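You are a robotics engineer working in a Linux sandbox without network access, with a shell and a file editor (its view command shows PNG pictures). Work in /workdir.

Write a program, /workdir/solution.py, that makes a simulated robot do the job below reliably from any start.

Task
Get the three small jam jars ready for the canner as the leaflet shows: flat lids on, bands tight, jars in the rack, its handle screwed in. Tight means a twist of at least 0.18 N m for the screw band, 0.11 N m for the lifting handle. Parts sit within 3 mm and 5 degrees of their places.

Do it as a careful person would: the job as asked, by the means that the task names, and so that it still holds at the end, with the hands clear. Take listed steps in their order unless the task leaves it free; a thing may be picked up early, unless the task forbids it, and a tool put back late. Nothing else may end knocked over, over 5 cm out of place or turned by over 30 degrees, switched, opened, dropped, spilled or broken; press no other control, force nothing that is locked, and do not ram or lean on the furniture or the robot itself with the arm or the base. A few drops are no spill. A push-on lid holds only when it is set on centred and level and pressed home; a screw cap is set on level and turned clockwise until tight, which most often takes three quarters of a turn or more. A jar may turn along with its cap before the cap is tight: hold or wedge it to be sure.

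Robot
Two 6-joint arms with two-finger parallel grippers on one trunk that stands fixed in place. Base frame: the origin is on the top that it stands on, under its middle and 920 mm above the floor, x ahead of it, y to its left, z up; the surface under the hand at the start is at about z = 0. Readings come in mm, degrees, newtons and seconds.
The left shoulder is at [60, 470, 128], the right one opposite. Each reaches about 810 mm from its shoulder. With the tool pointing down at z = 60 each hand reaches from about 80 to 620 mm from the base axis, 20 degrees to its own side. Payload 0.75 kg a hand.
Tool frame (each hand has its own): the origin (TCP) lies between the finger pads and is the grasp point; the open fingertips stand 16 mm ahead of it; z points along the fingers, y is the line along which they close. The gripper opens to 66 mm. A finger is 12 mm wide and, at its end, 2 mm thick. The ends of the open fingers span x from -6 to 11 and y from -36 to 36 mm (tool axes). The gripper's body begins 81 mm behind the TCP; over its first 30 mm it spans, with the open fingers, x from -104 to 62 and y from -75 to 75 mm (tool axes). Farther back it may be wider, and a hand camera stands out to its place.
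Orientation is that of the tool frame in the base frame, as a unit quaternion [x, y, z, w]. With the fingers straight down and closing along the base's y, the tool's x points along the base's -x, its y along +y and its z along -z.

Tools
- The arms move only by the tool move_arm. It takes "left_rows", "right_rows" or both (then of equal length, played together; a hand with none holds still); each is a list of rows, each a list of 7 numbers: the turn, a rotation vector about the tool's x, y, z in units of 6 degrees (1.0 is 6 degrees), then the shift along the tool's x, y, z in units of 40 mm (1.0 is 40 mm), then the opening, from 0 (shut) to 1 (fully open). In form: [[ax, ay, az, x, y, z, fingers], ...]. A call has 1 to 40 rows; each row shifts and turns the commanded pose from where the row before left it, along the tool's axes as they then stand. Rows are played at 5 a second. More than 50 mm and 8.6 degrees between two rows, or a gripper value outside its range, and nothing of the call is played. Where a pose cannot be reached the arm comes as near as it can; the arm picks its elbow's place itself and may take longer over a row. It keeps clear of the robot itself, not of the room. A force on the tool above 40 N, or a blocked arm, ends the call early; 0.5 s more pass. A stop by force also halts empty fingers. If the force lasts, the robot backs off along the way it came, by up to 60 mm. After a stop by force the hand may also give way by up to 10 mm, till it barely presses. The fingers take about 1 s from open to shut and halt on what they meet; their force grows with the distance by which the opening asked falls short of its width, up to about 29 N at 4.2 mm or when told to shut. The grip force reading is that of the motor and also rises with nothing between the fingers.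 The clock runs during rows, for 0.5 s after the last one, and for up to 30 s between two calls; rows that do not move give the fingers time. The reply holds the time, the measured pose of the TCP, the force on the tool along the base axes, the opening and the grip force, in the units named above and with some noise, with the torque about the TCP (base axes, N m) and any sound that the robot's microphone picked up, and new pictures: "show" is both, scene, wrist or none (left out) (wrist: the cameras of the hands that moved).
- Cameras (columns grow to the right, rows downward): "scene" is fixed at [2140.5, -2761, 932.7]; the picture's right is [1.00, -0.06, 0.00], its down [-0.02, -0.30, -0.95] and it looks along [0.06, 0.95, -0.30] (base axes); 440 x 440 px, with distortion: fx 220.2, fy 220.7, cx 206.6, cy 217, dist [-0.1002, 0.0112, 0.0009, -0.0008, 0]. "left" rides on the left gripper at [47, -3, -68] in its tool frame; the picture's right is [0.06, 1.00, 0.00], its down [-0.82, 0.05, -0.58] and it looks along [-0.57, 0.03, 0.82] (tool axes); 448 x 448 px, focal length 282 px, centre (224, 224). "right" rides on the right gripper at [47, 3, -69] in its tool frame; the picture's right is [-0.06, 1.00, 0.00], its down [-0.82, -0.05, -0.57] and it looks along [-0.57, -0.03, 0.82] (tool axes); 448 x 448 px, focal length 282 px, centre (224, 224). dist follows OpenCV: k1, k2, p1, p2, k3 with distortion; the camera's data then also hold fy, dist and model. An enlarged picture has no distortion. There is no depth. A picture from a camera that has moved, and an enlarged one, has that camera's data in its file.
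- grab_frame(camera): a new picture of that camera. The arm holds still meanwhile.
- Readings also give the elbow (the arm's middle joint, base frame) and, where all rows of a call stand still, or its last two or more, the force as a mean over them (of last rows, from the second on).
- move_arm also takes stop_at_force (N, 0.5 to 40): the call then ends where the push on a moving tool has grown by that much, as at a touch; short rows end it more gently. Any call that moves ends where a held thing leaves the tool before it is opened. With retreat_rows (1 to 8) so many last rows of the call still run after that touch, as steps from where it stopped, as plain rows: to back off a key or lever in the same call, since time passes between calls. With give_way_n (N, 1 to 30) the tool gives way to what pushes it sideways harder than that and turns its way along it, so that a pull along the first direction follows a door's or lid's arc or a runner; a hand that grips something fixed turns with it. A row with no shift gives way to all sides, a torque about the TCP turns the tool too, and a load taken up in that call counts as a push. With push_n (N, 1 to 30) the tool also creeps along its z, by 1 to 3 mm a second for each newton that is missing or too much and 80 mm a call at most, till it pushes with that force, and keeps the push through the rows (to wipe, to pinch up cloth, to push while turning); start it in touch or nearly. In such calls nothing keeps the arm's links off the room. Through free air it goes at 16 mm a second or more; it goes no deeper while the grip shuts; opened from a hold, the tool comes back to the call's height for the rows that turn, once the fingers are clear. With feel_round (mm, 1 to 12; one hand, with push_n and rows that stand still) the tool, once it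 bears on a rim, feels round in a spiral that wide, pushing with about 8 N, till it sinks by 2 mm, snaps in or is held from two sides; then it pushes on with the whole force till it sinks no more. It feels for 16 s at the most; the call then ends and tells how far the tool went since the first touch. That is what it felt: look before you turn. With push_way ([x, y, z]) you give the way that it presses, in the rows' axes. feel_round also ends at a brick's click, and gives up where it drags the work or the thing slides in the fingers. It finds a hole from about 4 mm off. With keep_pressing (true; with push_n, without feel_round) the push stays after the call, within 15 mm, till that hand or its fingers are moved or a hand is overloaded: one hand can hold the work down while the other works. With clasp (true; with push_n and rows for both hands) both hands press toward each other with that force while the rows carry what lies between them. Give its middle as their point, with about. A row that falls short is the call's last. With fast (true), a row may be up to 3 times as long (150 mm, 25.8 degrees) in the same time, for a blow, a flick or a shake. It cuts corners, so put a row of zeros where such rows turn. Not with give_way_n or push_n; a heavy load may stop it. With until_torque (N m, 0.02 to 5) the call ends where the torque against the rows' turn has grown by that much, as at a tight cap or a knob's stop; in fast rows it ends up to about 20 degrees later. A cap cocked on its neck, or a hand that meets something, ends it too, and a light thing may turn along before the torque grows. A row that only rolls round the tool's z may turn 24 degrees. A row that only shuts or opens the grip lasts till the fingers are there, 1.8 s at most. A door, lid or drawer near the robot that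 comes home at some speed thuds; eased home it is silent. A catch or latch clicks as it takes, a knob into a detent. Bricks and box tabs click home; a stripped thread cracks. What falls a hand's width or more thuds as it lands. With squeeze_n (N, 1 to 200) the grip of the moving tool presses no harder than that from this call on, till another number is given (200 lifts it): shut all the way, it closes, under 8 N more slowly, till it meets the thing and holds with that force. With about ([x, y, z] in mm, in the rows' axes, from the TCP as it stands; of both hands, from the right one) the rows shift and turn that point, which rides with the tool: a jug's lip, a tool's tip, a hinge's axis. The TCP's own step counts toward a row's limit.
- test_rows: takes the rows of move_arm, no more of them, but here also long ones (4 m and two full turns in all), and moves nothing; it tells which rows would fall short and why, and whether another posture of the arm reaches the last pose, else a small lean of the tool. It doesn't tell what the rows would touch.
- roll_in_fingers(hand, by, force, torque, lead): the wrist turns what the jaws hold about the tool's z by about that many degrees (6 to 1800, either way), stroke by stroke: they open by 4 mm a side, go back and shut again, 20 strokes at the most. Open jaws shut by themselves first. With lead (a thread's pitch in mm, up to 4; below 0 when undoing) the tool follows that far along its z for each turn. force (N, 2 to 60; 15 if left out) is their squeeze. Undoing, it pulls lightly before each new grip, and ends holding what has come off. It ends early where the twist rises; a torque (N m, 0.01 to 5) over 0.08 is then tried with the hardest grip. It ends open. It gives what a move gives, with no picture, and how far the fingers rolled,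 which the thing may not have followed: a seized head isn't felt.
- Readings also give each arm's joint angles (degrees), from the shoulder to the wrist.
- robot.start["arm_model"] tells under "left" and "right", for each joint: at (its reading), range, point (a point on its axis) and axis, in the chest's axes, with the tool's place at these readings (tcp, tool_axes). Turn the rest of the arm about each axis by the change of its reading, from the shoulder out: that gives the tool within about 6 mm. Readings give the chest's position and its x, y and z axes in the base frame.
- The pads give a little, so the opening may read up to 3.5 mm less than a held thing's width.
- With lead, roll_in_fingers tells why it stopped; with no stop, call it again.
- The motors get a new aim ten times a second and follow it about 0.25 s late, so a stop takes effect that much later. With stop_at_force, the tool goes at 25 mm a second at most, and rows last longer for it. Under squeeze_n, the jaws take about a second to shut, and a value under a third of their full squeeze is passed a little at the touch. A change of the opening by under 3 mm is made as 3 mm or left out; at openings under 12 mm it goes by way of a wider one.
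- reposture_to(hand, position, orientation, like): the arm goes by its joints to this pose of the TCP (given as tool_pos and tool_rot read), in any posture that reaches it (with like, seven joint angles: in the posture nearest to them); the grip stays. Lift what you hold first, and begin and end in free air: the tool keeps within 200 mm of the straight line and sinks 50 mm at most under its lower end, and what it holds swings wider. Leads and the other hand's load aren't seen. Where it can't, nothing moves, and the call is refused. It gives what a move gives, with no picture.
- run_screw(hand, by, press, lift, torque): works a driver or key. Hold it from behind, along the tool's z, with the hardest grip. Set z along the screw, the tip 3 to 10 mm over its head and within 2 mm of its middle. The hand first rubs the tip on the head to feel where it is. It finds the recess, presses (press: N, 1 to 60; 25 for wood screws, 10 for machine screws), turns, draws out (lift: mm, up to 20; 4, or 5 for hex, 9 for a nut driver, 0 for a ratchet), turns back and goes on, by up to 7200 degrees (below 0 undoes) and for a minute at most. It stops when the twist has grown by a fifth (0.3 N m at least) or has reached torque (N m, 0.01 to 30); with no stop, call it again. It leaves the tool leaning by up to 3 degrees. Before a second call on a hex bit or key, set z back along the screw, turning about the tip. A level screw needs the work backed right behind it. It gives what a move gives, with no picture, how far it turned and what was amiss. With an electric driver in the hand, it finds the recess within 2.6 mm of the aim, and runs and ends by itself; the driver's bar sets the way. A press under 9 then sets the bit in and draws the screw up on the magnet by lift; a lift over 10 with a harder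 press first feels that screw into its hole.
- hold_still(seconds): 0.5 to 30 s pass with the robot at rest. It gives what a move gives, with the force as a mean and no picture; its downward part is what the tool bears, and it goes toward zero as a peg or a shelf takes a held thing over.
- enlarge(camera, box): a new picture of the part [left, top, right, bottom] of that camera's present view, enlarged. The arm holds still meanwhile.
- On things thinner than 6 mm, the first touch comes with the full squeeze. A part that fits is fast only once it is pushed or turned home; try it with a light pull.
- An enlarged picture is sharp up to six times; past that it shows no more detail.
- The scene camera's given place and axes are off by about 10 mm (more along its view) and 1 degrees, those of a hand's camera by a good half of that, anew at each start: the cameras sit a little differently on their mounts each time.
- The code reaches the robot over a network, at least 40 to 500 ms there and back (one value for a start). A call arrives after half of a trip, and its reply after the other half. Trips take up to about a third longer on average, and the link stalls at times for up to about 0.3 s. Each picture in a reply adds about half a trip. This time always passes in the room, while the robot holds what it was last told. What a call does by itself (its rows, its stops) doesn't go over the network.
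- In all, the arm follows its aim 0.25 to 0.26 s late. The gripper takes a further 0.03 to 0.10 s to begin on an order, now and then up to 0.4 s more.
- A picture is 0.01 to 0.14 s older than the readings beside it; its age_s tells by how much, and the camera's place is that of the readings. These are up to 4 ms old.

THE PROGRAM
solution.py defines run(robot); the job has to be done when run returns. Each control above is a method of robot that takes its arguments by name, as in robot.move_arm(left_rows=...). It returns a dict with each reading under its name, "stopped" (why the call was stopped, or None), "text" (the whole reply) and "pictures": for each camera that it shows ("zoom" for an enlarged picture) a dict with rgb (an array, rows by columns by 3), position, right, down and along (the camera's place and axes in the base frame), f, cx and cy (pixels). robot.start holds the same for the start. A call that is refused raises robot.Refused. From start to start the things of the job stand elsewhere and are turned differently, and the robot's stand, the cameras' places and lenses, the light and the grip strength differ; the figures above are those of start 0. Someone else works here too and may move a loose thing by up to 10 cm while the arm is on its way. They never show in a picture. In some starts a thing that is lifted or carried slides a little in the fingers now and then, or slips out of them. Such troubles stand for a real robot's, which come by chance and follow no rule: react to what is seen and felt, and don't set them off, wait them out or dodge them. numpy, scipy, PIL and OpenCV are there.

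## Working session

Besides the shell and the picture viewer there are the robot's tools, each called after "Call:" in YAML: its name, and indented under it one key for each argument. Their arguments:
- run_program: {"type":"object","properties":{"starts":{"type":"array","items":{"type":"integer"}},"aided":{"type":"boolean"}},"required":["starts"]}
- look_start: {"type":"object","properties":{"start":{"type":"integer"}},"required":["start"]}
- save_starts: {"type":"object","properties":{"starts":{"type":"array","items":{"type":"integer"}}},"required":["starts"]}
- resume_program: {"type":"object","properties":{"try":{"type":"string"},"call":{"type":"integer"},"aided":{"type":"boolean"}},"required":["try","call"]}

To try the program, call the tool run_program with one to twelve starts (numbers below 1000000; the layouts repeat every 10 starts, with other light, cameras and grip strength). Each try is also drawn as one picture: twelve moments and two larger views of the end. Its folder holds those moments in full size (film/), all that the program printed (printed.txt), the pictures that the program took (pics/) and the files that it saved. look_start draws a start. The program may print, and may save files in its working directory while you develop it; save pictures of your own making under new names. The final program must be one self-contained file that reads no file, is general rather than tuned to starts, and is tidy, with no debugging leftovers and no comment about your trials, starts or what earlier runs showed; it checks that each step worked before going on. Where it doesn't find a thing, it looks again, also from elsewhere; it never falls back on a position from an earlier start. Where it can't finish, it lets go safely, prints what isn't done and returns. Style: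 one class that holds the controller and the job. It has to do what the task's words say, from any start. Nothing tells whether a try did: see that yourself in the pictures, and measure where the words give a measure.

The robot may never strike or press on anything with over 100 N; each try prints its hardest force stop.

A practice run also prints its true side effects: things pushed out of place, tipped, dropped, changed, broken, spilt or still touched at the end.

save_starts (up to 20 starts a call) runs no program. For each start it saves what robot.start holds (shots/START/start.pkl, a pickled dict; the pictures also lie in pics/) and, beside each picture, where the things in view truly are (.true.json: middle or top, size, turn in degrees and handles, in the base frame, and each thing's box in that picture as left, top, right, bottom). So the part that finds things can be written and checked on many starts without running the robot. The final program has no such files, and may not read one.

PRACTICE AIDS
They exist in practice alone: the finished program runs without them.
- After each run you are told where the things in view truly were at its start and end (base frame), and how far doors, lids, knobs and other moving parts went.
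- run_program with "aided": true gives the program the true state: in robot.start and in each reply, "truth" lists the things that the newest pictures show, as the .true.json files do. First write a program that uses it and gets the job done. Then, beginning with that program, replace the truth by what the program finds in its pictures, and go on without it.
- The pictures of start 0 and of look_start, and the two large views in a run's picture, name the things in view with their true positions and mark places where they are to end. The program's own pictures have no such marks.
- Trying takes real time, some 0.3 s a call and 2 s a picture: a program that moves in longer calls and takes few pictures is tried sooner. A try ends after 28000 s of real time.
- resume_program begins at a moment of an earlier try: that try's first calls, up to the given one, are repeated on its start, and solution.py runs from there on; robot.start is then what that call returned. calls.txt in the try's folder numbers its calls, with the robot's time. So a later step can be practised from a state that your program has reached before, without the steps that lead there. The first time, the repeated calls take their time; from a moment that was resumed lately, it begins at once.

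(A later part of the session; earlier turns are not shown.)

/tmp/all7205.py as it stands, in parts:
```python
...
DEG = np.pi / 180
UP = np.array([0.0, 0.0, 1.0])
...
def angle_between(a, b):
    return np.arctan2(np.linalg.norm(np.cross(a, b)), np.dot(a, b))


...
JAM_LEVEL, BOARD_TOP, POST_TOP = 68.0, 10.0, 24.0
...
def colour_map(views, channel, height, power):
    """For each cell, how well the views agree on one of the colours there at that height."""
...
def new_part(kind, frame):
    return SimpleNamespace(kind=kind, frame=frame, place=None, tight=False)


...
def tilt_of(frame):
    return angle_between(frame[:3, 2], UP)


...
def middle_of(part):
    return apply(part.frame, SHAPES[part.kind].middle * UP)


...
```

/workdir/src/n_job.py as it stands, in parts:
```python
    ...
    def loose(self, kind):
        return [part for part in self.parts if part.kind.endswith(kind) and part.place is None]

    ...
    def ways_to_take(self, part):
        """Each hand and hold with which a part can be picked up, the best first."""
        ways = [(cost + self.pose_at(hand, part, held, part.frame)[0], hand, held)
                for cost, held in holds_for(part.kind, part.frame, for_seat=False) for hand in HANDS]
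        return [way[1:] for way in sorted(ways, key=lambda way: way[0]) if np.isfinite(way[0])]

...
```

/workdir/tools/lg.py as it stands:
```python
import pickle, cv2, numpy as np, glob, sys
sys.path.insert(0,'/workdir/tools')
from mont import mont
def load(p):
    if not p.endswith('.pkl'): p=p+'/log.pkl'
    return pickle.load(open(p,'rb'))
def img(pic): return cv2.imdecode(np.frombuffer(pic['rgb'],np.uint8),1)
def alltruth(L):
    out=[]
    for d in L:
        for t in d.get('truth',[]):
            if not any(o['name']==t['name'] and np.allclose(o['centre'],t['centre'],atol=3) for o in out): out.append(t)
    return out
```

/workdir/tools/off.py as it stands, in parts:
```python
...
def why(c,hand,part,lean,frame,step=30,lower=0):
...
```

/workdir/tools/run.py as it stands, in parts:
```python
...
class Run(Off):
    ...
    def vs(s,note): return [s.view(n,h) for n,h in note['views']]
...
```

Call:
run_program:
  starts: [70,71,72,73,74,75,76,77,78,79]
  aided: true

```text
start 70: the program ran to its end; ended at 2781 s after 1242 calls; force stops 0; side effects: none; picture: runs/026_start70/film.png
truly, at the start (base frame, mm): canning rack middle [157.0, -18.0, 17.0], turned 93.0 degrees; flat lid middle [256.0, 160.0, 26.0], turned 96.0 degrees; band board middle [166.0, 200.0, 12.0], turned 96.0 degrees; jam board middle [187.0, -243.0, 20.0], turned 97.0 degrees
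truly, at the end (base frame, mm): canning rack middle [156.0, -22.0, 17.0], turned 94.0 degrees; small jam jar middle [108.0, -24.0, 46.0], turned -73.0 degrees; flat lid middle [176.0, 21.0, 84.0], turned 1.0 degrees; small jam jar middle [177.0, 21.0, 46.0], turned -161.0 degrees; flat lid middle [182.0, -63.0, 84.0], turned -90.0 degrees; small jam jar middle [182.0, -63.0, 46.0], turned -26.0 degrees; flat lid middle [108.0, -23.0, 84.0], turned 109.0 degrees; screw band middle [182.0, -63.0, 81.0], turned 107.0 degrees; screw band middle [177.0, 21.0, 81.0], turned -92.0 degrees; screw band middle [108.0, -24.0, 81.0], turned -13.0 degrees; lifting handle middle [156.0, -22.0, 89.0], turned 108.0 degrees; jam board middle [187.0, -242.0, 20.0], turned 97.0 degrees; band board middle [166.0, 200.0, 12.0], turned 96.0 degrees
drop jar 140 [186.0, -237.4, 143.5]
Setback: injected: the held thing left the tool
  at call 140 mount transfer carry travel drive play
drop lid 383 [219.2, 97.5, 113.5]
Setback: injected: the held thing left the tool
  at call 383 mount transfer carry travel drive play
hand over lid [221.  94.   7.] 166 466
drop band 698 [-2.4, 205.3, 72.0]
Setback: injected: the held thing left the tool
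  at call 698 mount transfer carry travel drive play

start 71: the program ran to its end; ended at 2678 s after 1266 calls; force stops 0; side effects: none; picture: runs/026_start71/film.png
truly, at the start (base frame, mm): canning rack middle [260.0, -73.0, 17.0], turned -99.0 degrees; flat lid middle [256.0, -235.0, 26.0], turned -90.0 degrees; flat lid middle [341.0, -235.0, 26.0], turned -90.0 degrees; screw band middle [263.0, -420.0, 8.0], turned 165.0 degrees; screw band middle [348.0, -311.0, 18.0], turned 59.0 degrees; band board middle [256.0, -285.0, 12.0], turned -90.0 degrees; canning rack leaflet middle [575.0, -245.0, 133.0], turned -86.0 degrees; jam board middle [236.0, 150.0, 20.0], turned -90.0 degrees
truly, at the end (base frame, mm): canning rack middle [258.0, -80.0, 17.0], turned -99.0 degrees; small jam jar middle [240.0, -36.0, 46.0], turned -32.0 degrees; flat lid middle [228.0, -118.0, 84.0], turned 84.0 degrees; small jam jar middle [305.0, -88.0, 46.0], turned -152.0 degrees; small jam jar middle [228.0, -118.0, 46.0], turned 62.0 degrees; screw band middle [305.0, -88.0, 81.0], turned -19.0 degrees; screw band middle [228.0, -118.0, 81.0], turned -74.0 degrees; screw band middle [240.0, -36.0, 81.0], turned 141.0 degrees; lifting handle middle [258.0, -80.0, 89.0], turned -145.0 degrees; band board middle [256.0, -285.0, 12.0], turned -90.0 degrees; canning rack leaflet middle [575.0, -245.0, 133.0], turned -86.0 degrees; jam board middle [236.0, 150.0, 20.0], turned -90.0 degrees
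drop lid 191 [274.5, -146.2, 115.2]
Setback: injected: the held thing left the tool
  at call 191 mount transfer carry travel drive play
drop band 712 [254.9, -231.3, 107.6]
Setback: injected: the held thing left the tool
  at call 712 mount transfer carry travel drive play
drop handle 942 [304.6, -27.3, 247.0]
Setback: injected: the held thing left the tool
  at call 942 mount transfer put locate finds sight travel drive play

start 72: the program ran to its end; ended at 3141 s after 1364 calls; force stops 0; side effects: none; picture: runs/026_start72/film.png
truly, at the start (base frame, mm): canning rack middle [144.0, -30.0, 17.0], turned 90.0 degrees; screw band middle [207.0, 302.0, 8.0], turned 92.0 degrees; jam board middle [161.0, -232.0, 20.0], turned 91.0 degrees; band board middle [110.0, 191.0, 12.0], turned 80.0 degrees
truly, at the end (base frame, mm): canning rack middle [144.0, -36.0, 17.0], turned 90.0 degrees; small jam jar middle [97.0, -35.0, 46.0], turned 134.0 degrees; flat lid middle [168.0, -77.0, 84.0], turned -138.0 degrees; small jam jar middle [167.0, -77.0, 46.0], turned 143.0 degrees; flat lid middle [96.0, -36.0, 84.0], turned 86.0 degrees; small jam jar middle [169.0, 6.0, 46.0], turned -63.0 degrees; flat lid middle [169.0, 6.0, 84.0], turned -84.0 degrees; screw band middle [97.0, -35.0, 82.0], turned -55.0 degrees; screw band middle [169.0, 6.0, 81.0], turned -94.0 degrees; screw band middle [167.0, -77.0, 81.0], turned 175.0 degrees; lifting handle middle [144.0, -36.0, 89.0], turned -50.0 degrees; jam board middle [161.0, -232.0, 20.0], turned 91.0 degrees; band board middle [110.0, 190.0, 12.0], turned 80.0 degrees
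drop lid 278 [100.0, 56.6, 123.9]
Setback: injected: the held thing left the tool
  at call 278 mount transfer carry travel drive play
drop band 613 [178.9, 171.5, 97.3]
Setback: injected: the held thing left the tool
  at call 613 mount transfer carry travel drive play
drop handle 984 [154.7, -56.7, 225.7]
Setback: injected: the held thing left the tool
  at call 984 mount transfer carry travel drive play
shunt handle [264.  15.  17.] 85 1065

start 73: the program ran to its end; ended at 2813 s after 1292 calls; force stops 0; side effects: none; picture: runs/026_start73/film.png
truly, at the start (base frame, mm): flat lid middle [367.0, -273.0, 26.0], turned -88.0 degrees; screw band middle [418.0, -451.0, 8.0], turned 11.0 degrees; canning rack leaflet middle [578.0, -264.0, 133.0], turned -88.0 degrees; band board middle [284.0, -325.0, 12.0], turned -88.0 degrees
truly, at the end (base frame, mm): canning rack middle [258.0, -76.0, 17.0], turned -91.0 degrees; small jam jar middle [306.0, -76.0, 46.0], turned -107.0 degrees; flat lid middle [305.0, -76.0, 84.0], turned 99.0 degrees; small jam jar middle [236.0, -35.0, 46.0], turned -113.0 degrees; flat lid middle [235.0, -35.0, 84.0], turned 117.0 degrees; small jam jar middle [235.0, -118.0, 46.0], turned 179.0 degrees; flat lid middle [234.0, -118.0, 84.0], turned 157.0 degrees; screw band middle [306.0, -76.0, 81.0], turned -46.0 degrees; screw band middle [235.0, -118.0, 81.0], turned 8.0 degrees; screw band middle [236.0, -35.0, 81.0], turned -178.0 degrees; lifting handle middle [258.0, -76.0, 89.0], turned 61.0 degrees; band board middle [284.0, -325.0, 12.0], turned -88.0 degrees; canning rack leaflet middle [578.0, -264.0, 133.0], turned -88.0 degrees; jam board middle [236.0, 150.0, 20.0], turned -90.0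 degrees
drop lid 235 [198.2, -280.4, 63.9]
Setback: injected: the held thing left the tool
  at call 235 mount transfer pick lift glide drive play
drop band 544 [312.3, -74.5, 127.4]
Setback: injected: the held thing left the tool
  at call 544 mount transfer carry travel drive play
drop closed jar 704 [239.7, -107.1, 234.3]
Setback: injected: the held thing left the tool
  at call 704 screw_band tighten_aloft glide drive play
drop handle 991 [272.8, -1.6, 220.8]
Setback: injected: the held thing left the tool
  at call 991 mount transfer carry travel drive play

start 74: the program ran to its end; ended at 3194 s after 1440 calls; force stops 0; side effects: none; picture: runs/026_start74/film.png
truly, at the start (base frame, mm): screw band middle [316.0, -382.0, 18.0], turned 68.0 degrees; canning rack leaflet middle [572.0, -278.0, 133.0], turned -85.0 degrees; band board middle [254.0, -301.0, 12.0], turned -76.0 degrees
truly, at the end (base frame, mm): canning rack middle [270.0, -66.0, 17.0], turned -90.0 degrees; small jam jar middle [318.0, -66.0, 46.0], turned 61.0 degrees; flat lid middle [246.0, -107.0, 84.0], turned 77.0 degrees; small jam jar middle [246.0, -23.0, 46.0], turned 86.0 degrees; small jam jar middle [246.0, -107.0, 46.0], turned 141.0 degrees; screw band middle [246.0, -23.0, 81.0], turned 143.0 degrees; screw band middle [246.0, -107.0, 81.0], turned 25.0 degrees; lifting handle middle [270.0, -66.0, 89.0], turned -118.0 degrees; band board middle [254.0, -302.0, 12.0], turned -76.0 degrees; canning rack leaflet middle [572.0, -278.0, 133.0], turned -85.0 degrees; jam board middle [208.0, 151.0, 20.0], turned -99.0 degrees
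drop jar 38 [248.8, 185.0, 101.3]
Setback: injected: the held thing left the tool
  at call 38 mount transfer pick lift glide drive play
drop lid 398 [219.1, -142.6, 116.7]
Setback: injected: the held thing left the tool
  at call 398 mount transfer carry travel drive play
Setback: no band is to be seen
  at call 853 mount
drop band 949 [234.6, -355.3, 87.3]
Setback: injected: the held thing left the tool
  at call 949 mount transfer carry travel drive play

start 75: the program ran to its end; ended at 2529 s after 1230 calls; force stops 0; side effects: none; picture: runs/026_start75/film.png
truly, at the start (base frame, mm): canning rack middle [256.0, -70.0, 17.0], turned -90.0 degrees; flat lid middle [341.0, -235.0, 26.0], turned -90.0 degrees; screw band middle [360.0, -416.0, 8.0], turned 7.0 degrees; canning rack leaflet middle [574.0, -265.0, 133.0], turned -93.0 degrees; band board middle [256.0, -285.0, 12.0], turned -90.0 degrees
truly, at the end (base frame, mm): canning rack middle [256.0, -71.0, 17.0], turned -89.0 degrees; small jam jar middle [305.0, -70.0, 46.0], turned -131.0 degrees; small jam jar middle [232.0, -30.0, 46.0], turned -11.0 degrees; small jam jar middle [233.0, -112.0, 46.0], turned 174.0 degrees; flat lid middle [233.0, -112.0, 84.0], turned 105.0 degrees; screw band middle [305.0, -70.0, 81.0], turned 88.0 degrees; screw band middle [233.0, -112.0, 81.0], turned -157.0 degrees; screw band middle [232.0, -30.0, 81.0], turned 177.0 degrees; lifting handle middle [256.0, -71.0, 89.0], turned -103.0 degrees; band board middle [256.0, -287.0, 12.0], turned -90.0 degrees; canning rack leaflet middle [574.0, -265.0, 133.0], turned -93.0 degrees; jam board middle [202.0, 150.0, 20.0], turned -93.0 degrees
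drop lid 185 [241.5, -69.0, 126.3]
Setback: injected: the held thing left the tool
  at call 185 mount transfer carry travel drive play
drop closed jar 620 [306.9, -73.7, 172.5]
Setback: injected: the held thing left the tool
  at call 620 screw_band tighten_aloft lift glide drive play
drop band 791 [318.1, -298.9, 91.0]
Setback: injected: the held thing left the tool
  at call 791 mount transfer carry travel drive play

start 76: the program ran to its end; ended at 3355 s after 1346 calls; force stops 0; side effects: none; picture: runs/026_start76/film.png
truly, at the start (base frame, mm): canning rack middle [151.0, -44.0, 17.0], turned 90.0 degrees; small jam jar middle [205.0, -414.0, 28.0], turned 173.0 degrees; small jam jar middle [290.0, -15.0, 38.0], turned -79.0 degrees; small jam jar middle [125.0, -286.0, 48.0], turned 90.0 degrees; band board middle [130.0, 169.0, 12.0], turned 91.0 degrees; jam board middle [160.0, -247.0, 20.0], turned 90.0 degrees
truly, at the end (base frame, mm): canning rack middle [150.0, -45.0, 17.0], turned 90.0 degrees; screw band middle [57.0, 293.0, 8.0], turned 105.0 degrees; band board middle [130.0, 169.0, 12.0], turned 91.0 degrees; canning rack leaflet middle [-187.0, 164.0, 133.0], turned 91.0 degrees; jam board middle [160.0, -247.0, 20.0], turned 90.0 degrees
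shunt jar [ 202. -429.   27.] 94 42
Setback: the jar is not where it was
  at call 46 mount shunt shunt pick take_hold confirm
shunt jar [ 202. -427.   28.] 88 148
drop lid 348 [158.7, -25.4, 126.7]
Setback: injected: the held thing left the tool
  at call 348 mount transfer carry travel drive play
hand over band [-13. 196.  15.] 11 568
drop band 594 [253.1, 75.4, 111.7]
Setback: injected: the held thing left the tool
  at call 594 mount transfer carry travel drive play
hand over band [-13. 196.  15.] 11 807
hand over band [ 59. 292.  10.] 0 815
Setback: the band cannot be taken to its place
  at call 814 mount
hand over band [-13. 196.  15.] 11 893
hand over band [ 59. 293.  10.] 0 901
Setback: the band cannot be taken to its place
  at call 900 mount
hand over band [-13. 196.  15.] 11 979
hand over band [ 59. 292.   9.] 0 987
Setback: the band cannot be taken to its place
  at call 986 mount
hand over band [-13. 196.  15.] 11 1073
hand over band [ 59. 292.  10.] 0 1081
Setback: the band cannot be taken to its place
  at call 1080 mount
hand over band [-13. 196.  15.] 11 1159
hand over band [ 59. 292.  10.] 0 1167
Setback: the band cannot be taken to its place
  at call 1166 mount
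hand over band [-13. 196.  15.] 11 1245
hand over band [ 59. 293.  10.] 0 1253
Setback: the band cannot be taken to its place
  at call 1252 mount
hand over band [-13. 196.  15.] 11 1339
hand over band [ 59. 293.  10.] 0 1347
Setback: the band cannot be taken to its place
  at call 1346 mount

start 77: the program ran to its end; ended at 3117 s after 1443 calls; force stops 0; side effects: none; picture: runs/026_start77/film.png
truly, at the start (base frame, mm): flat lid middle [260.0, 198.0, 26.0], turned 108.0 degrees; small jam jar middle [272.0, -366.0, 43.0], turned -97.0 degrees; screw band middle [262.0, 282.0, 18.0], turned 121.0 degrees; jam board middle [189.0, -237.0, 20.0], turned 89.0 degrees; band board middle [164.0, 219.0, 12.0], turned 108.0 degrees
truly, at the end (base frame, mm): canning rack middle [149.0, -38.0, 17.0], turned 91.0 degrees; small jam jar middle [172.0, 2.0, 46.0], turned -68.0 degrees; flat lid middle [172.0, 3.0, 84.0], turned -42.0 degrees; small jam jar middle [173.0, -80.0, 46.0], turned -142.0 degrees; flat lid middle [100.0, -41.0, 84.0], turned 75.0 degrees; small jam jar middle [100.0, -41.0, 46.0], turned 29.0 degrees; flat lid middle [174.0, -81.0, 84.0], turned -6.0 degrees; screw band middle [100.0, -41.0, 81.0], turned -38.0 degrees; screw band middle [172.0, 2.0, 81.0], turned 45.0 degrees; screw band middle [173.0, -80.0, 81.0], turned 84.0 degrees; lifting handle middle [149.0, -38.0, 89.0], turned 90.0 degrees; jam board middle [188.0, -237.0, 20.0], turned 89.0 degrees; band board middle [164.0, 219.0, 12.0], turned 108.0 degrees
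drop jar 134 [286.5, -249.0, 113.0]
Setback: injected: the held thing left the tool
  at call 134 mount transfer carry travel drive play
drop lid 378 [215.9, 86.6, 103.6]
Setback: injected: the held thing left the tool
  at call 378 mount transfer carry travel drive play
drop band 529 [99.6, 161.1, 131.8]
Setback: injected: the held thing left the tool
  at call 529 mount transfer carry travel drive play
drop closed jar 698 [177.1, -79.3, 182.0]
Setback: injected: the held thing left the tool
  at call 698 screw_band tighten_aloft lift glide drive play
drop handle 1144 [154.7, -39.4, 149.1]
Setback: injected: the held thing left the tool
  at call 1144 mount transfer put set_down glide drive play

start 78: the program ran to its end; ended at 2861 s after 1220 calls; force stops 0; side effects: none; picture: runs/026_start78/film.png
truly, at the start (base frame, mm): canning rack middle [237.0, -77.0, 17.0], turned -88.0 degrees; flat lid middle [256.0, -235.0, 26.0], turned -90.0 degrees; flat lid middle [341.0, -235.0, 26.0], turned -90.0 degrees; screw band middle [256.0, -330.0, 18.0], turned -90.0 degrees; screw band middle [382.0, -421.0, 8.0], turned 113.0 degrees; band board middle [256.0, -285.0, 12.0], turned -90.0 degrees; canning rack leaflet middle [555.0, -242.0, 133.0], turned -84.0 degrees
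truly, at the end (base frame, mm): canning rack middle [234.0, -83.0, 17.0], turned -86.0 degrees; small jam jar middle [208.0, -42.0, 46.0], turned -122.0 degrees; small jam jar middle [214.0, -125.0, 46.0], turned 39.0 degrees; small jam jar middle [283.0, -80.0, 46.0], turned 38.0 degrees; flat lid middle [215.0, -125.0, 84.0], turned 60.0 degrees; screw band middle [283.0, -80.0, 81.0], turned -45.0 degrees; screw band middle [208.0, -42.0, 81.0], turned 50.0 degrees; screw band middle [214.0, -125.0, 81.0], turned -150.0 degrees; lifting handle middle [234.0, -83.0, 89.0], turned -9.0 degrees; band board middle [256.0, -285.0, 12.0], turned -90.0 degrees; canning rack leaflet middle [555.0, -242.0, 133.0], turned -84.0 degrees; jam board middle [241.0, 140.0, 20.0], turned -88.0 degrees
drop lid 268 [222.4, -130.4, 120.5]
Setback: injected: the held thing left the tool
  at call 268 mount transfer carry travel drive play
drop band 539 [207.9, -414.2, 47.4]
Setback: injected: the held thing left the tool
  at call 539 mount transfer pick lift glide drive play
drop handle 915 [240.8, -66.4, 235.2]
Setback: injected: the held thing left the tool
  at call 915 mount transfer put locate finds sight travel drive play

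start 79: the program ran to its end; ended at 3245 s after 1300 calls; force stops 0; side effects: none; picture: runs/026_start79/film.png
truly, at the start (base frame, mm): canning rack middle [280.0, -28.0, 17.0], turned -91.0 degrees; small jam jar middle [47.0, 190.0, 27.0], turned 76.0 degrees; flat lid middle [254.0, -207.0, 26.0], turned -96.0 degrees; small jam jar middle [257.0, 231.0, 48.0], turned -100.0 degrees; flat lid middle [339.0, -215.0, 26.0], turned -96.0 degrees; screw band middle [265.0, -391.0, 8.0], turned -159.0 degrees; screw band middle [397.0, -316.0, 8.0], turned -19.0 degrees; band board middle [250.0, -257.0, 12.0], turned -96.0 degrees; canning rack leaflet middle [580.0, -227.0, 133.0], turned -92.0 degrees; jam board middle [216.0, 198.0, 20.0], turned -100.0 degrees
truly, at the end (base frame, mm): canning rack middle [276.0, -34.0, 17.0], turned -91.0 degrees; small jam jar middle [252.0, 8.0, 46.0], turned -138.0 degrees; flat lid middle [251.0, -76.0, 84.0], turned 90.0 degrees; small jam jar middle [252.0, -76.0, 46.0], turned -67.0 degrees; flat lid middle [251.0, 8.0, 84.0], turned 152.0 degrees; small jam jar middle [324.0, -34.0, 46.0], turned 56.0 degrees; flat lid middle [323.0, -34.0, 84.0], turned 106.0 degrees; screw band middle [324.0, -34.0, 81.0], turned -147.0 degrees; screw band middle [252.0, -76.0, 81.0], turned -62.0 degrees; screw band middle [252.0, 8.0, 81.0], turned 53.0 degrees; lifting handle middle [276.0, -34.0, 89.0], turned -114.0 degrees; band board middle [250.0, -257.0, 12.0], turned -96.0 degrees; jam board middle [216.0, 198.0, 20.0], turned -100.0 degrees; canning rack leaflet middle [580.0, -227.0, 133.0], turned -92.0 degrees
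shunt jar [ 40. 192.  24.] 90 22
drop lid 269 [329.0, -41.3, 119.2]
Setback: injected: the held thing left the tool
  at call 269 mount transfer carry travel drive play
drop closed jar 535 [263.7, 17.7, 185.0]
Setback: injected: the held thing left the tool
  at call 535 screw_band tighten_aloft lift glide drive play
drop band 855 [275.1, -342.7, 66.1]
Setback: injected: the held thing left the tool
  at call 855 mount transfer carry travel drive play
```

```bash
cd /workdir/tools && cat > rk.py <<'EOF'
# when does the rack move; summary of scores
from run import *
for a in sys.argv[1:]:
    r=Run(a); last=None; o=[]
    for d in r.L:
        t=[t for t in d.get('truth',[]) if t['name']=='canning rack']
        if t:
            p=np.array(t[0]['centre'])
            if last is not None and np.linalg.norm(p-last[0])>0.9:
                ns=[n['what']+':'+str(n['kind']) for n in r.N if last[1]<=n['n']<=d['n'] and n['what'] in('down','stroke','setback')]
                o.append('%d-%d %s %s'%(last[1],d['n'],(p-last[0])[:2].round(),set(ns) or ''))
            last=(p,d['n'])
    print(a[-2:],'; '.join(o))
    print('   hover',*['%.2f/%.1f'%(n['score'],np.linalg.norm((n['frame']-n['guess'])[:2,3])) for n in r.N if n['what']=='hover'])
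EOF
OMP_NUM_THREADS=1 python3 rk.py 026_start7{0..9}
```

```text
70 1127-1128 [-1. -2.] {'stroke:handle'}; 1143-1144 [ 0. -2.] {'stroke:handle'}
   hover 0.64/0.2 0.60/0.4 0.45/0.4 0.69/0.3 0.69/0.3 0.67/0.2 0.73/0.2 0.65/0.4 0.47/0.2 0.65/0.2 0.75/0.2 0.67/0.2 0.59/0.3
71 1071-1072 [ 0. -1.] {'stroke:handle'}; 1086-1087 [-1. -1.] {'stroke:handle'}; 1104-1105 [ 0. -1.] {'stroke:handle'}; 1120-1121 [-1.  0.] ; 1123-1124 [-1. -2.] {'stroke:handle'}; 1139-1140 [ 1. -2.] ; 1140-1141 [-1.  0.] ; 1173-1174 [1. 0.] 
   hover 0.65/0.3 0.69/0.4 0.54/0.1 0.63/0.2 0.59/0.3 0.59/0.3 0.71/0.1 0.62/0.2 0.65/0.2 0.58/0.7 0.52/0.5 0.63/0.3 0.36/0.6 0.65/0.4
72 1238-1239 [-1. -2.] {'stroke:handle'}; 1257-1258 [ 0. -2.] {'stroke:handle'}; 1273-1274 [ 1. -2.] 
   hover 0.70/0.3 0.58/0.1 0.60/0.1 0.72/0.4 0.72/0.5 0.71/0.4 0.54/0.4 0.75/0.3 0.49/0.5 0.62/0.5 0.45/0.6 0.69/0.6 0.69/0.7
73 702-703 [-1. -1.] ; 1104-1105 [1. 0.] {'down:handle'}; 1132-1133 [-1. -1.] {'stroke:handle'}; 1151-1152 [ 0. -1.] {'stroke:handle'}; 1168-1169 [ 0. -1.] ; 1186-1187 [-2. -2.] {'stroke:handle'}; 1202-1203 [ 0. -1.] 
   hover 0.63/0.4 0.66/0.2 0.67/0.2 0.76/0.5 0.70/0.1 0.64/0.2 0.76/0.2 0.70/0.5 0.41/0.1 0.70/0.4 0.74/0.2 0.73/0.7 0.65/0.2
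74 769-770 [0. 1.] ; 1248-1249 [-1. -1.] {'stroke:handle'}
   hover 0.64/0.1 0.72/0.5 0.72/0.2 0.77/0.6 0.76/0.5 0.72/0.1 0.81/0.2 0.77/0.2 0.78/0.4 0.71/0.3 0.54/0.5 0.74/0.1 0.21/1.7
75 1068-1069 [ 0. -1.] {'stroke:handle'}; 1118-1119 [-1.  0.] {'stroke:handle'}; 1159-1160 [1. 0.] 
   hover 0.76/0.3 0.69/0.1 0.68/0.2 0.80/0.4 0.79/0.2 0.72/0.3 0.84/0.2 0.76/0.3 0.61/0.6 0.74/0.1 0.73/0.1 0.73/0.1 0.44/1.0
76 214-215 [-1. -1.] {'down:jar'}
   hover 0.66/0.6 0.62/0.3 0.58/0.6 0.75/0.4 0.62/0.4 0.59/0.4 0.74/0.3 0.69/0.2
77 1147-1148 [-1. -4.] ; 1322-1323 [ 0. -1.] {'stroke:handle'}; 1341-1342 [ 0. -1.] {'stroke:handle'}
   hover 0.76/0.4 0.54/0.2 0.58/0.2 0.65/0.4 0.64/0.1 0.71/0.3 0.69/0.3 0.79/0.3 0.64/0.1 0.64/0.3 0.52/0.1 0.65/0.5 0.74/0.4 0.73/0.4
78 1078-1079 [ 0. -2.] {'stroke:handle'}; 1096-1097 [-1. -1.] {'stroke:handle'}; 1112-1113 [ 0. -1.] ; 1115-1116 [-1.  0.] {'stroke:handle'}; 1131-1132 [ 0. -1.] ; 1132-1133 [-1. -1.] 
   hover 0.61/0.4 0.69/0.3 0.52/0.7 0.76/0.6 0.76/0.5 0.68/0.1 0.83/0.1 0.74/0.6 0.51/0.2 0.68/0.2 0.57/0.3 0.74/0.1 0.22/3.1 0.24/1.0
79 506-507 [ 0. -1.] ; 997-998 [0. 1.] {'stroke:closed jar'}; 1135-1136 [ 0. -1.] ; 1165-1166 [-1. -2.] {'stroke:handle'}; 1184-1185 [-3. -3.] {'stroke:handle'}
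   hover 0.73/0.2 0.75/0.3 0.55/0.1 0.67/0.5 0.47/1.1 0.61/0.3 0.71/0.3 0.77/0.3 0.70/0.1 0.64/0.3 0.46/0.2 0.66/0.1 0.73/0.4
```

```bash
cd /workdir/tools && cat > /tmp/w.py <<'EOF'
import sys; sys.path.insert(0,'/workdir/tools')
from run import *
r=Run('026_start76'); c=r.c
n=[n for n in r.N if n['what']=='locate' and n['n']<=815][-1]
c.parts=[new_part(k,F) for k,F,p in n['parts']]
for p,(k,F,pl) in zip(c.parts,n['parts']): p.place=pl
c.rack=c.parts[0]; c.boards=n['boards']; c.stands=n['stands']
for p in c.parts: print(p.kind,middle_of(p).round(),round(tilt_of(p.frame)/DEG),p.place)
print([(b[0][:2,3].round(),(2*b[1]).round()) for b in c.boards])
for p in c.loose('band'):
    print(middle_of(p).round(),[(h,round(angle_between(H[:3,2],-UP)/DEG)) for h,H in c.ways_to_take(p)])
    for lean in (0,20,-20): why(c,'left',p,lean,p.frame)
EOF
OMP_NUM_THREADS=1 python3 /tmp/w.py; sed -n 40,60p off.py
```

```text
rack [151. -46.  21.] 0 None
closed jar [174. -89.  84.] 0 2
lid [102. -45.  86.] 0 1
jar [102. -45.  58.] 2 1
lid [175.  -5.  86.] 0 0
jar [175.  -5.  57.] 1 0
band [ 59. 293.  10.] 1 None
handle [ 125. -188.  122.] 1 None
band [-13. 196.  15.] 11 None
[(array([ 98., 183.]), array([222., 314.])), (array([ 159., -246.]), array([201., 199.]))]
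[ 59. 293.  10.] []
why left band 0 [ 59.59 292.6    0.09] [-1.46  0.27]
  -10 -19.2@[  6. -33.  16.]/[ 48. 261.   3.] ok1 -4.8@[ 16.  59. -35.]/[ 53. 353.  81.]
  20 -18.0@[  6. -33.  16.]/[ 65. 260.   3.] ok1 -4.9@[-16.  59. -35.]/[ 54. 353.  81.]
  50 -17.1@[  6. -33.  16.]/[ 81. 267.   4.] ok8 ok8
  80 lim[ 92. -18. 153.  -3.  46. 173.] lim[ 92. -26. 148.  -3.  58. 172.] lim[ 92. -23. 150.  -3.  54. 172.]
  110 -20.9@[-6. 35. 16.]/[ 25. 286.   2.] ok1 ok2
  140 -20.3@[-6. 35. 16.]/[ 32. 270.   2.] ok8 ok3
  170 -19.2@[-6. 33. 16.]/[ 48. 261.   3.] ok1 -4.8@[-16. -59. -35.]/[ 53. 353.  81.]
  -160 -18.0@[-6. 33. 16.]/[ 65. 260.   3.] ok1 -4.9@[ 16. -59. -35.]/[ 54. 353.  81.]
  -130 -17.1@[-6. 33. 16.]/[ 81. 267.   4.] ok14 ok8
  -100 -21.0@[ -6. -35.  16.]/[ 24. 293.   2.] ok31 ok17
  -70 -20.9@[  6. -35.  16.]/[ 25. 286.   2.] ok31 ok17
  -40 -20.3@[  6. -35.  16.]/[ 32. 270.   2.] ok8 ok3
why left band 20 [ 59.59 292.6    0.09] [-1.46  0.27]
  -10 -20.2@[  6. -33.  16.]/[ 51. 261.   3.] -2.5@[ 16.  59. -35.]/[ 25. 359.  85.] -5.6@[ 16.  59. -35.]/[ 40. 356.  74.]
  20 -19.1@[  6. -33.  16.]/[ 68. 261.   3.] ok13 ok2
  50 -18.3@[  6. -33.  16.]/[ 83. 269.   3.] ok39 ok25
  80 lim[ 94.  -3. 140.  -5.  63. 176.] lim[ 95.  -7. 134.  -4.  73. 176.] lim[ 94.  -7. 138.  -5.  70. 176.]
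  110 -21.9@[ 6. 35. 16.]/[ 28. 278.   2.] ok52 ok41
  140 -21.0@[ 6. 35. 16.]/[ 39. 264.   2.] ok29 ok15
  170 -19.8@[ 6. 33. 16.]/[ 56. 260.   3.] ok7 -1.2@[-16. -59. -35.]/[ 68. 351.  86.]
  -160 -22.1@[ 20. -68. -55.]/[ 73. 371.  65.] -6.8@[ 14. -54. -25.]/[ 76. 357.  78.] -9.4@[ 16. -59. -35.]/[ 67. 358.  75.]
  -130 -23.4@[ 66. -25. -62.]/[ 95. 375.  56.] -7.0@[ 14. -54. -25.]/[ 42. 357.  77.] -7.1@[ 66. -25. -62.]/[ 95. 375.  84.]
  -100 reach -3.4@[  66.  -25. -111.]/[ 52. 413. 140.] -8.3@[ 66. -25. -62.]/[ 49. 382.  83.]
  -70 reach ok0 -9.0@[ 66.  -8. -62.]/[ 21. 371.  82.]
  -40 -22.7@[ 20.  68. -55.]/[ 71. 371.  64.] -10.0@[ 14.  54. -25.]/[ 63. 359.  77.] -9.3@[ 66.  25. -62.]/[  9. 368.  82.]
why left band -20 [ 59.59 292.6    0.09] [-1.46  0.27]
  -10 -19.8@[ -6. -33.  16.]/[ 56. 260.   3.] ok7 -1.2@[ 16.  59. -35.]/[ 68. 351.  86.]
  20 -22.1@[-20.  68. -55.]/[ 73. 371.  65.] -6.8@[-14.  54. -25.]/[ 76. 357.  78.] -9.4@[-16.  59. -35.]/[ 67. 358.  75.]
  50 -18.1@[ -6. -33.  16.]/[ 87. 273.   3.] -7.0@[-14.  54. -25.]/[ 42. 357.  77.] -5.4@[-18.  63. -45.]/[ 33. 360.  83.]
  80 reach -43.2@[-104.   33. -125.]/[ 52. 454. 140.] -34.3@[-104.   33. -140.]/[ 50. 445. 143.]
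  110 reach -45.9@[-104.  -50. -125.]/[ 50. 458. 140.] -39.8@[-104.  -50. -140.]/[ 54. 450. 143.]
  140 -22.7@[-20. -68. -55.]/[ 71. 371.  64.] -10.0@[-14. -54. -25.]/[ 63. 359.  77.] -7.5@[-16. -59. -35.]/[ 74. 357.  75.]
  170 -20.2@[-6. 33. 16.]/[ 51. 261.   3.] -2.5@[-16. -59. -35.]/[ 25. 359.  85.] -5.6@[-16. -59. -35.]/[ 40. 356.  74.]
  -160 -19.1@[-6. 33. 16.]/[ 68. 261.   3.] ok2 ok2
  -130 -18.3@[-6. 33. 16.]/[ 83. 269.   3.] ok24 ok25
  -100 -22.3@[ -6. -35.  16.]/[ 25. 296.   2.] ok57 ok41
  -70 -21.9@[ -6. -35.  16.]/[ 28. 278.   2.] ok52 ok40
  -40 -21.0@[ -6. -35.  16.]/[ 39. 264.   2.] ok29 ok15
[-13. 196.  15.] []
why left band 0 [-11.03 195.84   5.05] [-11.26   0.1 ]
  -3 -9.5@[  6. -33.  16.]/[-18. 163.   7.] ok3 ok6
  27 -17.7@[ 6. 35. 16.]/[-34. 223.   4.] -0.7@[ 66.  25. -62.]/[-104.  185.  112.] ok3
  57 lim[ 113.    3.  129.  -14.   54. -180.] lim[114.  -2. 125. -13.  63. 179.] lim[113.  -1. 127. -13.  59. 179.]
  87 -23.7@[-6. 35. 16.]/[-46. 202.   1.] -4.2@[ 32.  75. -75.]/[-112.  165.  124.] -0.9@[ 32.  75. -75.]/[-103.  165.  110.]
  117 -26.7@[-104.   50.  -95.]/[-126.  262.   98.] -20.6@[-104.   50.  -95.]/[-135.  262.  139.] -17.3@[-104.   50.  -95.]/[-126.  262.  126.]
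  147 -46.7@[-104.   50.  -95.]/[-146.  206.   94.] -40.6@[-104.   50.  -95.]/[-154.  206.  135.] -37.3@[-104.   50.  -95.]/[-146.  206.  122.]
  177 -36.3@[-104.   50.  -95.]/[-136.  147.   96.] -30.1@[-104.   50.  -95.]/[-144.  147.  138.] -26.8@[-104.   50.  -95.]/[-136.  147.  124.]
  -153 -46.9@[-104.  -50.  -95.]/[-146.  188.   94.] -40.7@[-104.  -50.  -95.]/[-155.  188.  135.] -37.4@[-104.  -50.  -95.]/[-146.  188.  122.]
  -123 -27.8@[-104.  -50.  -95.]/[-127.  132.   98.] -21.6@[-104.  -50.  -95.]/[-136.  132.  139.] -18.3@[-104.  -50.  -95.]/[-127.  132.  126.]
  -93 -23.7@[ -6. -35.  16.]/[-46. 190.   1.] -4.2@[-32. -75. -75.]/[-112.  165.  124.] -0.9@[-32. -75. -75.]/[-103.  165.  110.]
  -63 -22.9@[  6. -35.  16.]/[-44. 184.   1.] -9.9@[ 32. -75. -75.]/[-117.  187.  122.] -6.6@[ 32. -75. -75.]/[-109.  187.  109.]
  -33 -17.7@[  6. -35.  16.]/[-34. 169.   4.] -0.5@[ 66. -25. -62.]/[-103.  208.  112.] ok3
why left band 20 [-11.03 195.84   5.05] [-11.26   0.1 ]
  -3 -37.2@arm/[-122.  196.  196.] -45.4@arm/[-143.  196.  232.] -27.6@arm/[-122.  196.  224.]
  27 -35.5@[  66.   25. -111.]/[-131.  167.   84.] -42.0@[  66.   25. -111.]/[-151.  160.  121.] -26.0@[  66.   25. -111.]/[-131.  167.  112.]
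  57 lim[ 114.   16.  115.  -13.   75. -179.] lim[ 115.   14.  109.  -12.   84. -180.] lim[114.  13. 113. -13.  80. 180.]
  87 -24.9@[ 6. 35. 16.]/[-46. 193.   1.] -7.1@[ 32.  75. -75.]/[-109.  124.  107.] -3.3@[ 32.  75. -75.]/[-101.  138.   96.]
  117 -21.9@[ 6. 35. 16.]/[-40. 176.   2.] ok11 ok7
  147 -15.1@[ 6. 35. 16.]/[-26. 164.   5.] ok11 ok3
  177 -6.3@[ 6. 33. 16.]/[ -9. 163.   8.] ok29 ok19
  -153 -15.1@[  6. -35.  16.]/[-26. 228.   5.] ok11 ok3
  -123 -21.9@[  6. -35.  16.]/[-40. 216.   2.] ok10 ok7
  -93 -24.9@[  6. -35.  16.]/[-46. 199.   1.] -5.9@[ 32. -75. -75.]/[-107.  270.  107.] -2.4@[ 32. -75. -75.]/[-100.  255.   96.]
  -63 -31.9@[  32.  -75. -100.]/[-128.  217.   86.] -33.1@[  32.  -75. -100.]/[-142.  230.  124.] -22.4@[  32.  -75. -100.]/[-128.  217.  114.]
  -33 -35.0@[  66.  -25. -111.]/[-130.  227.   84.] -41.4@[  66.  -25. -111.]/[-150.  234.  121.] -25.5@[  66.  -25. -111.]/[-130.  227.  112.]
why left band -20 [-11.03 195.84   5.05] [-11.26   0.1 ]
  -3 -6.3@[ -6. -33.  16.]/[ -9. 163.   8.] ok47 ok37
  27 -15.1@[-6. 35. 16.]/[-26. 228.   5.] ok38 ok29
  57 lim[110.  -8. 144. -15.  30. 179.] lim[111. -17. 142. -12.  40. 176.] lim[110. -12. 141. -12.  37. 176.]
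  87 -24.9@[-6. 35. 16.]/[-46. 199.   1.] -5.9@[-32.  75. -75.]/[-107.  270.  107.] -2.4@[-32.  75. -75.]/[-100.  255.   96.]
  117 -48.1@[-104.   50. -140.]/[-148.  301.   95.] -49.3@[-104.   50. -140.]/[-163.  313.  133.] -38.6@[-104.   50. -140.]/[-148.  301.  123.]
  147 -84.3@[-104.   50. -140.]/[-184.  228.   88.] -90.7@[-104.   50. -140.]/[-204.  236.  124.] -74.8@[-104.   50. -140.]/[-184.  228.  116.]
  177 -79.9@[-104.   50. -140.]/[-180.  147.   89.] -88.3@[-104.   50. -140.]/[-201.  147.  125.] -70.4@[-104.   50. -140.]/[-180.  147.  117.]
  -153 -84.8@[-104.  -50. -140.]/[-184.  166.   88.] -91.3@[-104.  -50. -140.]/[-205.  159.  124.] -75.3@[-104.  -50. -140.]/[-184.  166.  116.]
  -123 -49.8@[-104.  -50. -140.]/[-150.   94.   95.] -51.2@[-104.  -50. -140.]/[-165.   81.  133.] -40.3@[-104.  -50. -140.]/[-150.   94.  123.]
  -93 -24.9@[ -6. -35.  16.]/[-46. 193.   1.] -7.1@[-32. -75. -75.]/[-109.  124.  107.] -3.3@[-32. -75. -75.]/[-101.  138.   96.]
  -63 -21.9@[ -6. -35.  16.]/[-40. 176.   2.] -1.8@[-104.  -50. -140.]/[ -6.  30. 165.] ok2
  -33 -15.1@[ -6. -35.  16.]/[-26. 164.   5.] ok38 ok29
    print('why',hand,part.kind,lean,frame[:3,3],tilt(frame))
    for spin in azimuth_of(frame[2,:2])+np.arange(0,360,step)*DEG:
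        tool=frame@pose(turn(spin*UP),np.zeros(3))@inverse(held); out=[]
        for T in(tool,backed(tool,g.back+25),shifted(tool,g.rise*UP)):
            q=posture_for(a,T)
            if q is None: out.append('reach'); continue
            if np.isinf(strain(a,T)): out.append('lim%s'%(q/DEG).round()); continue
            P=arm_points(a,q,local); P[:len(local),:3]=apply(T,local[:,:3]); gp=gaps_in(room,P); k=gp.argmin()
            out.append('%.1f@%s/%s'%(gp[k],local[k,:3].round() if k<len(local) else 'arm',P[k,:3].round()) if gp[k]<0 else 'ok%.0f'%gp[k])
        print('  %.0f'%(wrap(spin)/DEG),*out)
```

```bash
cd /workdir/tools && cat > bd.py <<'EOF'
from run import *
from multiprocessing import Pool
def job(a):
    r=Run(a); n=[n for n in r.N if n['what']=='stock'][0]; vs=r.vs(n)
    m=colour_map(vs,2,BOARD_TOP/2,4); T=[t for t in alltruth(r.L[:n['n']+1]) if 'board' in t['name']]
    return a,m,n['boards'],n['parts'],T,r.G,r.c.body
if __name__=='__main__':
    R=Pool(2).map(job,sys.argv[1:],1); pickle.dump(R,open('/tmp/boards.pkl','wb'))
    for a,m,b,p,T,G,_ in R: print(a[-2:],[tuple(np.sort(2*h).round().astype(int).tolist()) for f,h in b],end='; ')
    print([(t['name'],t['size']) for t in T])
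EOF
OMP_NUM_THREADS=1 python3 bd.py 023_start5{0,1,3,4,5,6,7,8,9} 025_start6{0..9} 026_start7{0..9}; cat lg2.py; python3 lg2.py 026_start79 handle 1160 1187
```

```text
50 [(191, 242), (201, 203)]; 51 [(198, 202), (192, 240)]; 53 [(199, 200), (192, 240)]; 54 [(199, 201), (193, 243)]; 55 [(197, 197), (190, 238)]; 56 [(207, 304), (200, 202)]; 57 [(221, 242), (200, 201)]; 58 [(196, 199), (192, 240)]; 59 [(199, 202), (191, 240)]; 60 [(190, 241), (200, 203)]; 61 [(192, 238)]; 62 [(189, 242), (259, 278)]; 63 [(198, 200), (191, 239)]; 64 [(198, 199), (193, 242)]; 65 [(200, 201), (192, 240)]; 66 [(191, 241), (199, 201)]; 67 [(192, 241), (199, 199)]; 68 [(199, 199), (192, 241)]; 69 [(200, 203), (191, 240)]; 70 [(191, 242), (199, 203)]; 71 [(174, 198), (189, 237)]; 72 [(189, 243), (200, 205)]; 73 [(198, 199), (192, 241)]; 74 [(199, 200), (192, 242)]; 75 [(199, 201), (190, 240)]; 76 [(222, 314), (199, 201)]; 77 [(192, 241), (200, 202)]; 78 [(196, 198), (190, 240)]; 79 [(200, 204), (192, 240)]; [('band board', [190.0, 240.0, 24.0]), ('jam board', [200.0, 200.0, 40.0])]
# per call: tool pos, opening, force, truth of one kind near the tool
from run import *
r=Run(sys.argv[1]); kind=sys.argv[2]
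for d in r.L[int(sys.argv[3]):int(sys.argv[4])]:
    hs=[h for h in HANDS if h+'_rows' in d['args']]; s=''
    for h in hs:
        r.at(d['n']); s+=' %s n%d %s o%.1f F%s'%(h[0],len(d['args'][h+'_rows']),r.c.tool(h)[:3,3].round(1),d[h+'_opening'],np.round(d[h+'_ft_force']))
    tt=[(t['centre'],t['tilt']) for t in d.get('truth',[]) if KIND.get(t['name'])==kind]
    if tt and hs or tt and d['pics']: 
        p=r.c.tool(hs[0] if hs else d['args'].get('camera','left'))[:3,3]; s+=' %s'%(min(tt,key=lambda t:np.linalg.norm(t[0]-p)),)
    print(d['n'],d['call'][:6],' '.join(s.split()),d.get('stopped') or '', 'heard' if 'heard' in d.get('text','') else '')
1160 move_a r n2 [284.5 -30.2 142.5] o41.6 F[-2. -4. -3.] ([280.0, -29.0, 91.0], 0)  
1161 move_a r n4 [284.6 -30. 143.3] o30.8 F[-3. -4. -3.] ([280.0, -29.0, 91.0], 0)  
1162 move_a r n2 [284.6 -30. 143.2] o30.8 F[0. 1. 6.] ([280.0, -29.0, 91.0], 0)  
1163 move_a r n40 [284.4 -30.2 142.8] o30.4 F[-2. -2. 5.] ([280.0, -29.0, 91.0], 0)  
1164 move_a r n40 [284.5 -30.3 142.5] o30.4 F[3. 5. 9.] ([280.0, -29.0, 90.0], 0)  
1165 move_a r n17 [284.4 -30.2 142.3] o30.4 F[ 4. 6. 13.] ([280.0, -29.0, 90.0], 0)  
1166 move_a r n2 [283.3 -32.3 142.6] o30.4 F[ -5. -11. -9.] ([279.0, -31.0, 91.0], 0)  
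1167 move_a r n4 [284.4 -30.5 146. ] o41.6 F[-0. -0. -2.] ([279.0, -31.0, 90.0], 0)  
1168 move_a r n40 [284.1 -30.8 145.8] o41.6 F[3. 4. 1.] ([279.0, -31.0, 90.0], 0)  
1169 move_a r n32 [284.6 -30.9 148.6] o41.6 F[ 2. 6. -2.] ([279.0, -31.0, 90.0], 0)  
1170 move_a r n1 [284.6 -31. 148.9] o41.6 F[ 2. 5. -0.] ([279.0, -31.0, 90.0], 0)  
1171 grab_f ([279.0, -31.0, 90.0], 0)  
1172 move_a r n3 [282.3 -34.1 145.5] o41.6 F[ 6. 10. 2.] ([279.0, -31.0, 90.0], 0)  
1173 move_a r n2 [282.1 -33.8 145.3] o41.6 F[-2. -5. -0.] ([279.0, -31.0, 90.0], 0)  
1174 move_a r n2 [282.6 -33.4 142.8] o41.6 F[-3. -5. 0.] ([279.0, -31.0, 90.0], 0)  
1175 move_a r n2 [282.9 -33.3 141.8] o41.6 F[3. 6. 1.] ([279.0, -31.0, 90.0], 0)  
1176 move_a r n2 [282.8 -33.6 141.9] o41.6 F[-1. -1. -3.] ([279.0, -31.0, 90.0], 0)  
1177 move_a r n2 [283.3 -32.1 143.1] o41.6 F[2. 5. 1.] ([279.0, -31.0, 90.0], 0)  
1178 move_a r n2 [281. -35.4 140.3] o41.6 F[0. 2. 1.] ([279.0, -31.0, 90.0], 0)  
1179 move_a r n2 [282.2 -32.5 142.1] o41.6 F[-4. -8. -2.] ([279.0, -31.0, 90.0], 0)  
1180 move_a r n4 [283.5 -32.1 142. ] o30.4 F[ -4. -12. 0.] ([279.0, -31.0, 90.0], 0)  
1181 move_a r n2 [283.5 -32.2 142. ] o30.4 F[-1. -4. 5.] ([279.0, -31.0, 90.0], 0)  
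1182 move_a r n40 [282.7 -33.2 141.6] o30.4 F[-1. -3. 10.] ([279.0, -31.0, 90.0], 0)  
1183 move_a r n40 [282.4 -32.6 141.4] o30.4 F[-1. -3. 5.] ([279.0, -31.0, 90.0], 0)  
1184 move_a r n17 [282.6 -32.4 141.2] o30.4 F[-1. -1. 4.] ([279.0, -31.0, 89.0], 0)  
1185 move_a r n2 [281.2 -34.5 141.6] o30.4 F[ -3. -8. -12.] ([277.0, -34.0, 90.0], 0)  
1186 move_a r n4 [281.6 -32.4 144.6] o41.6 F[-2. -3. -4.] ([276.0, -34.0, 89.0], 0)  
```

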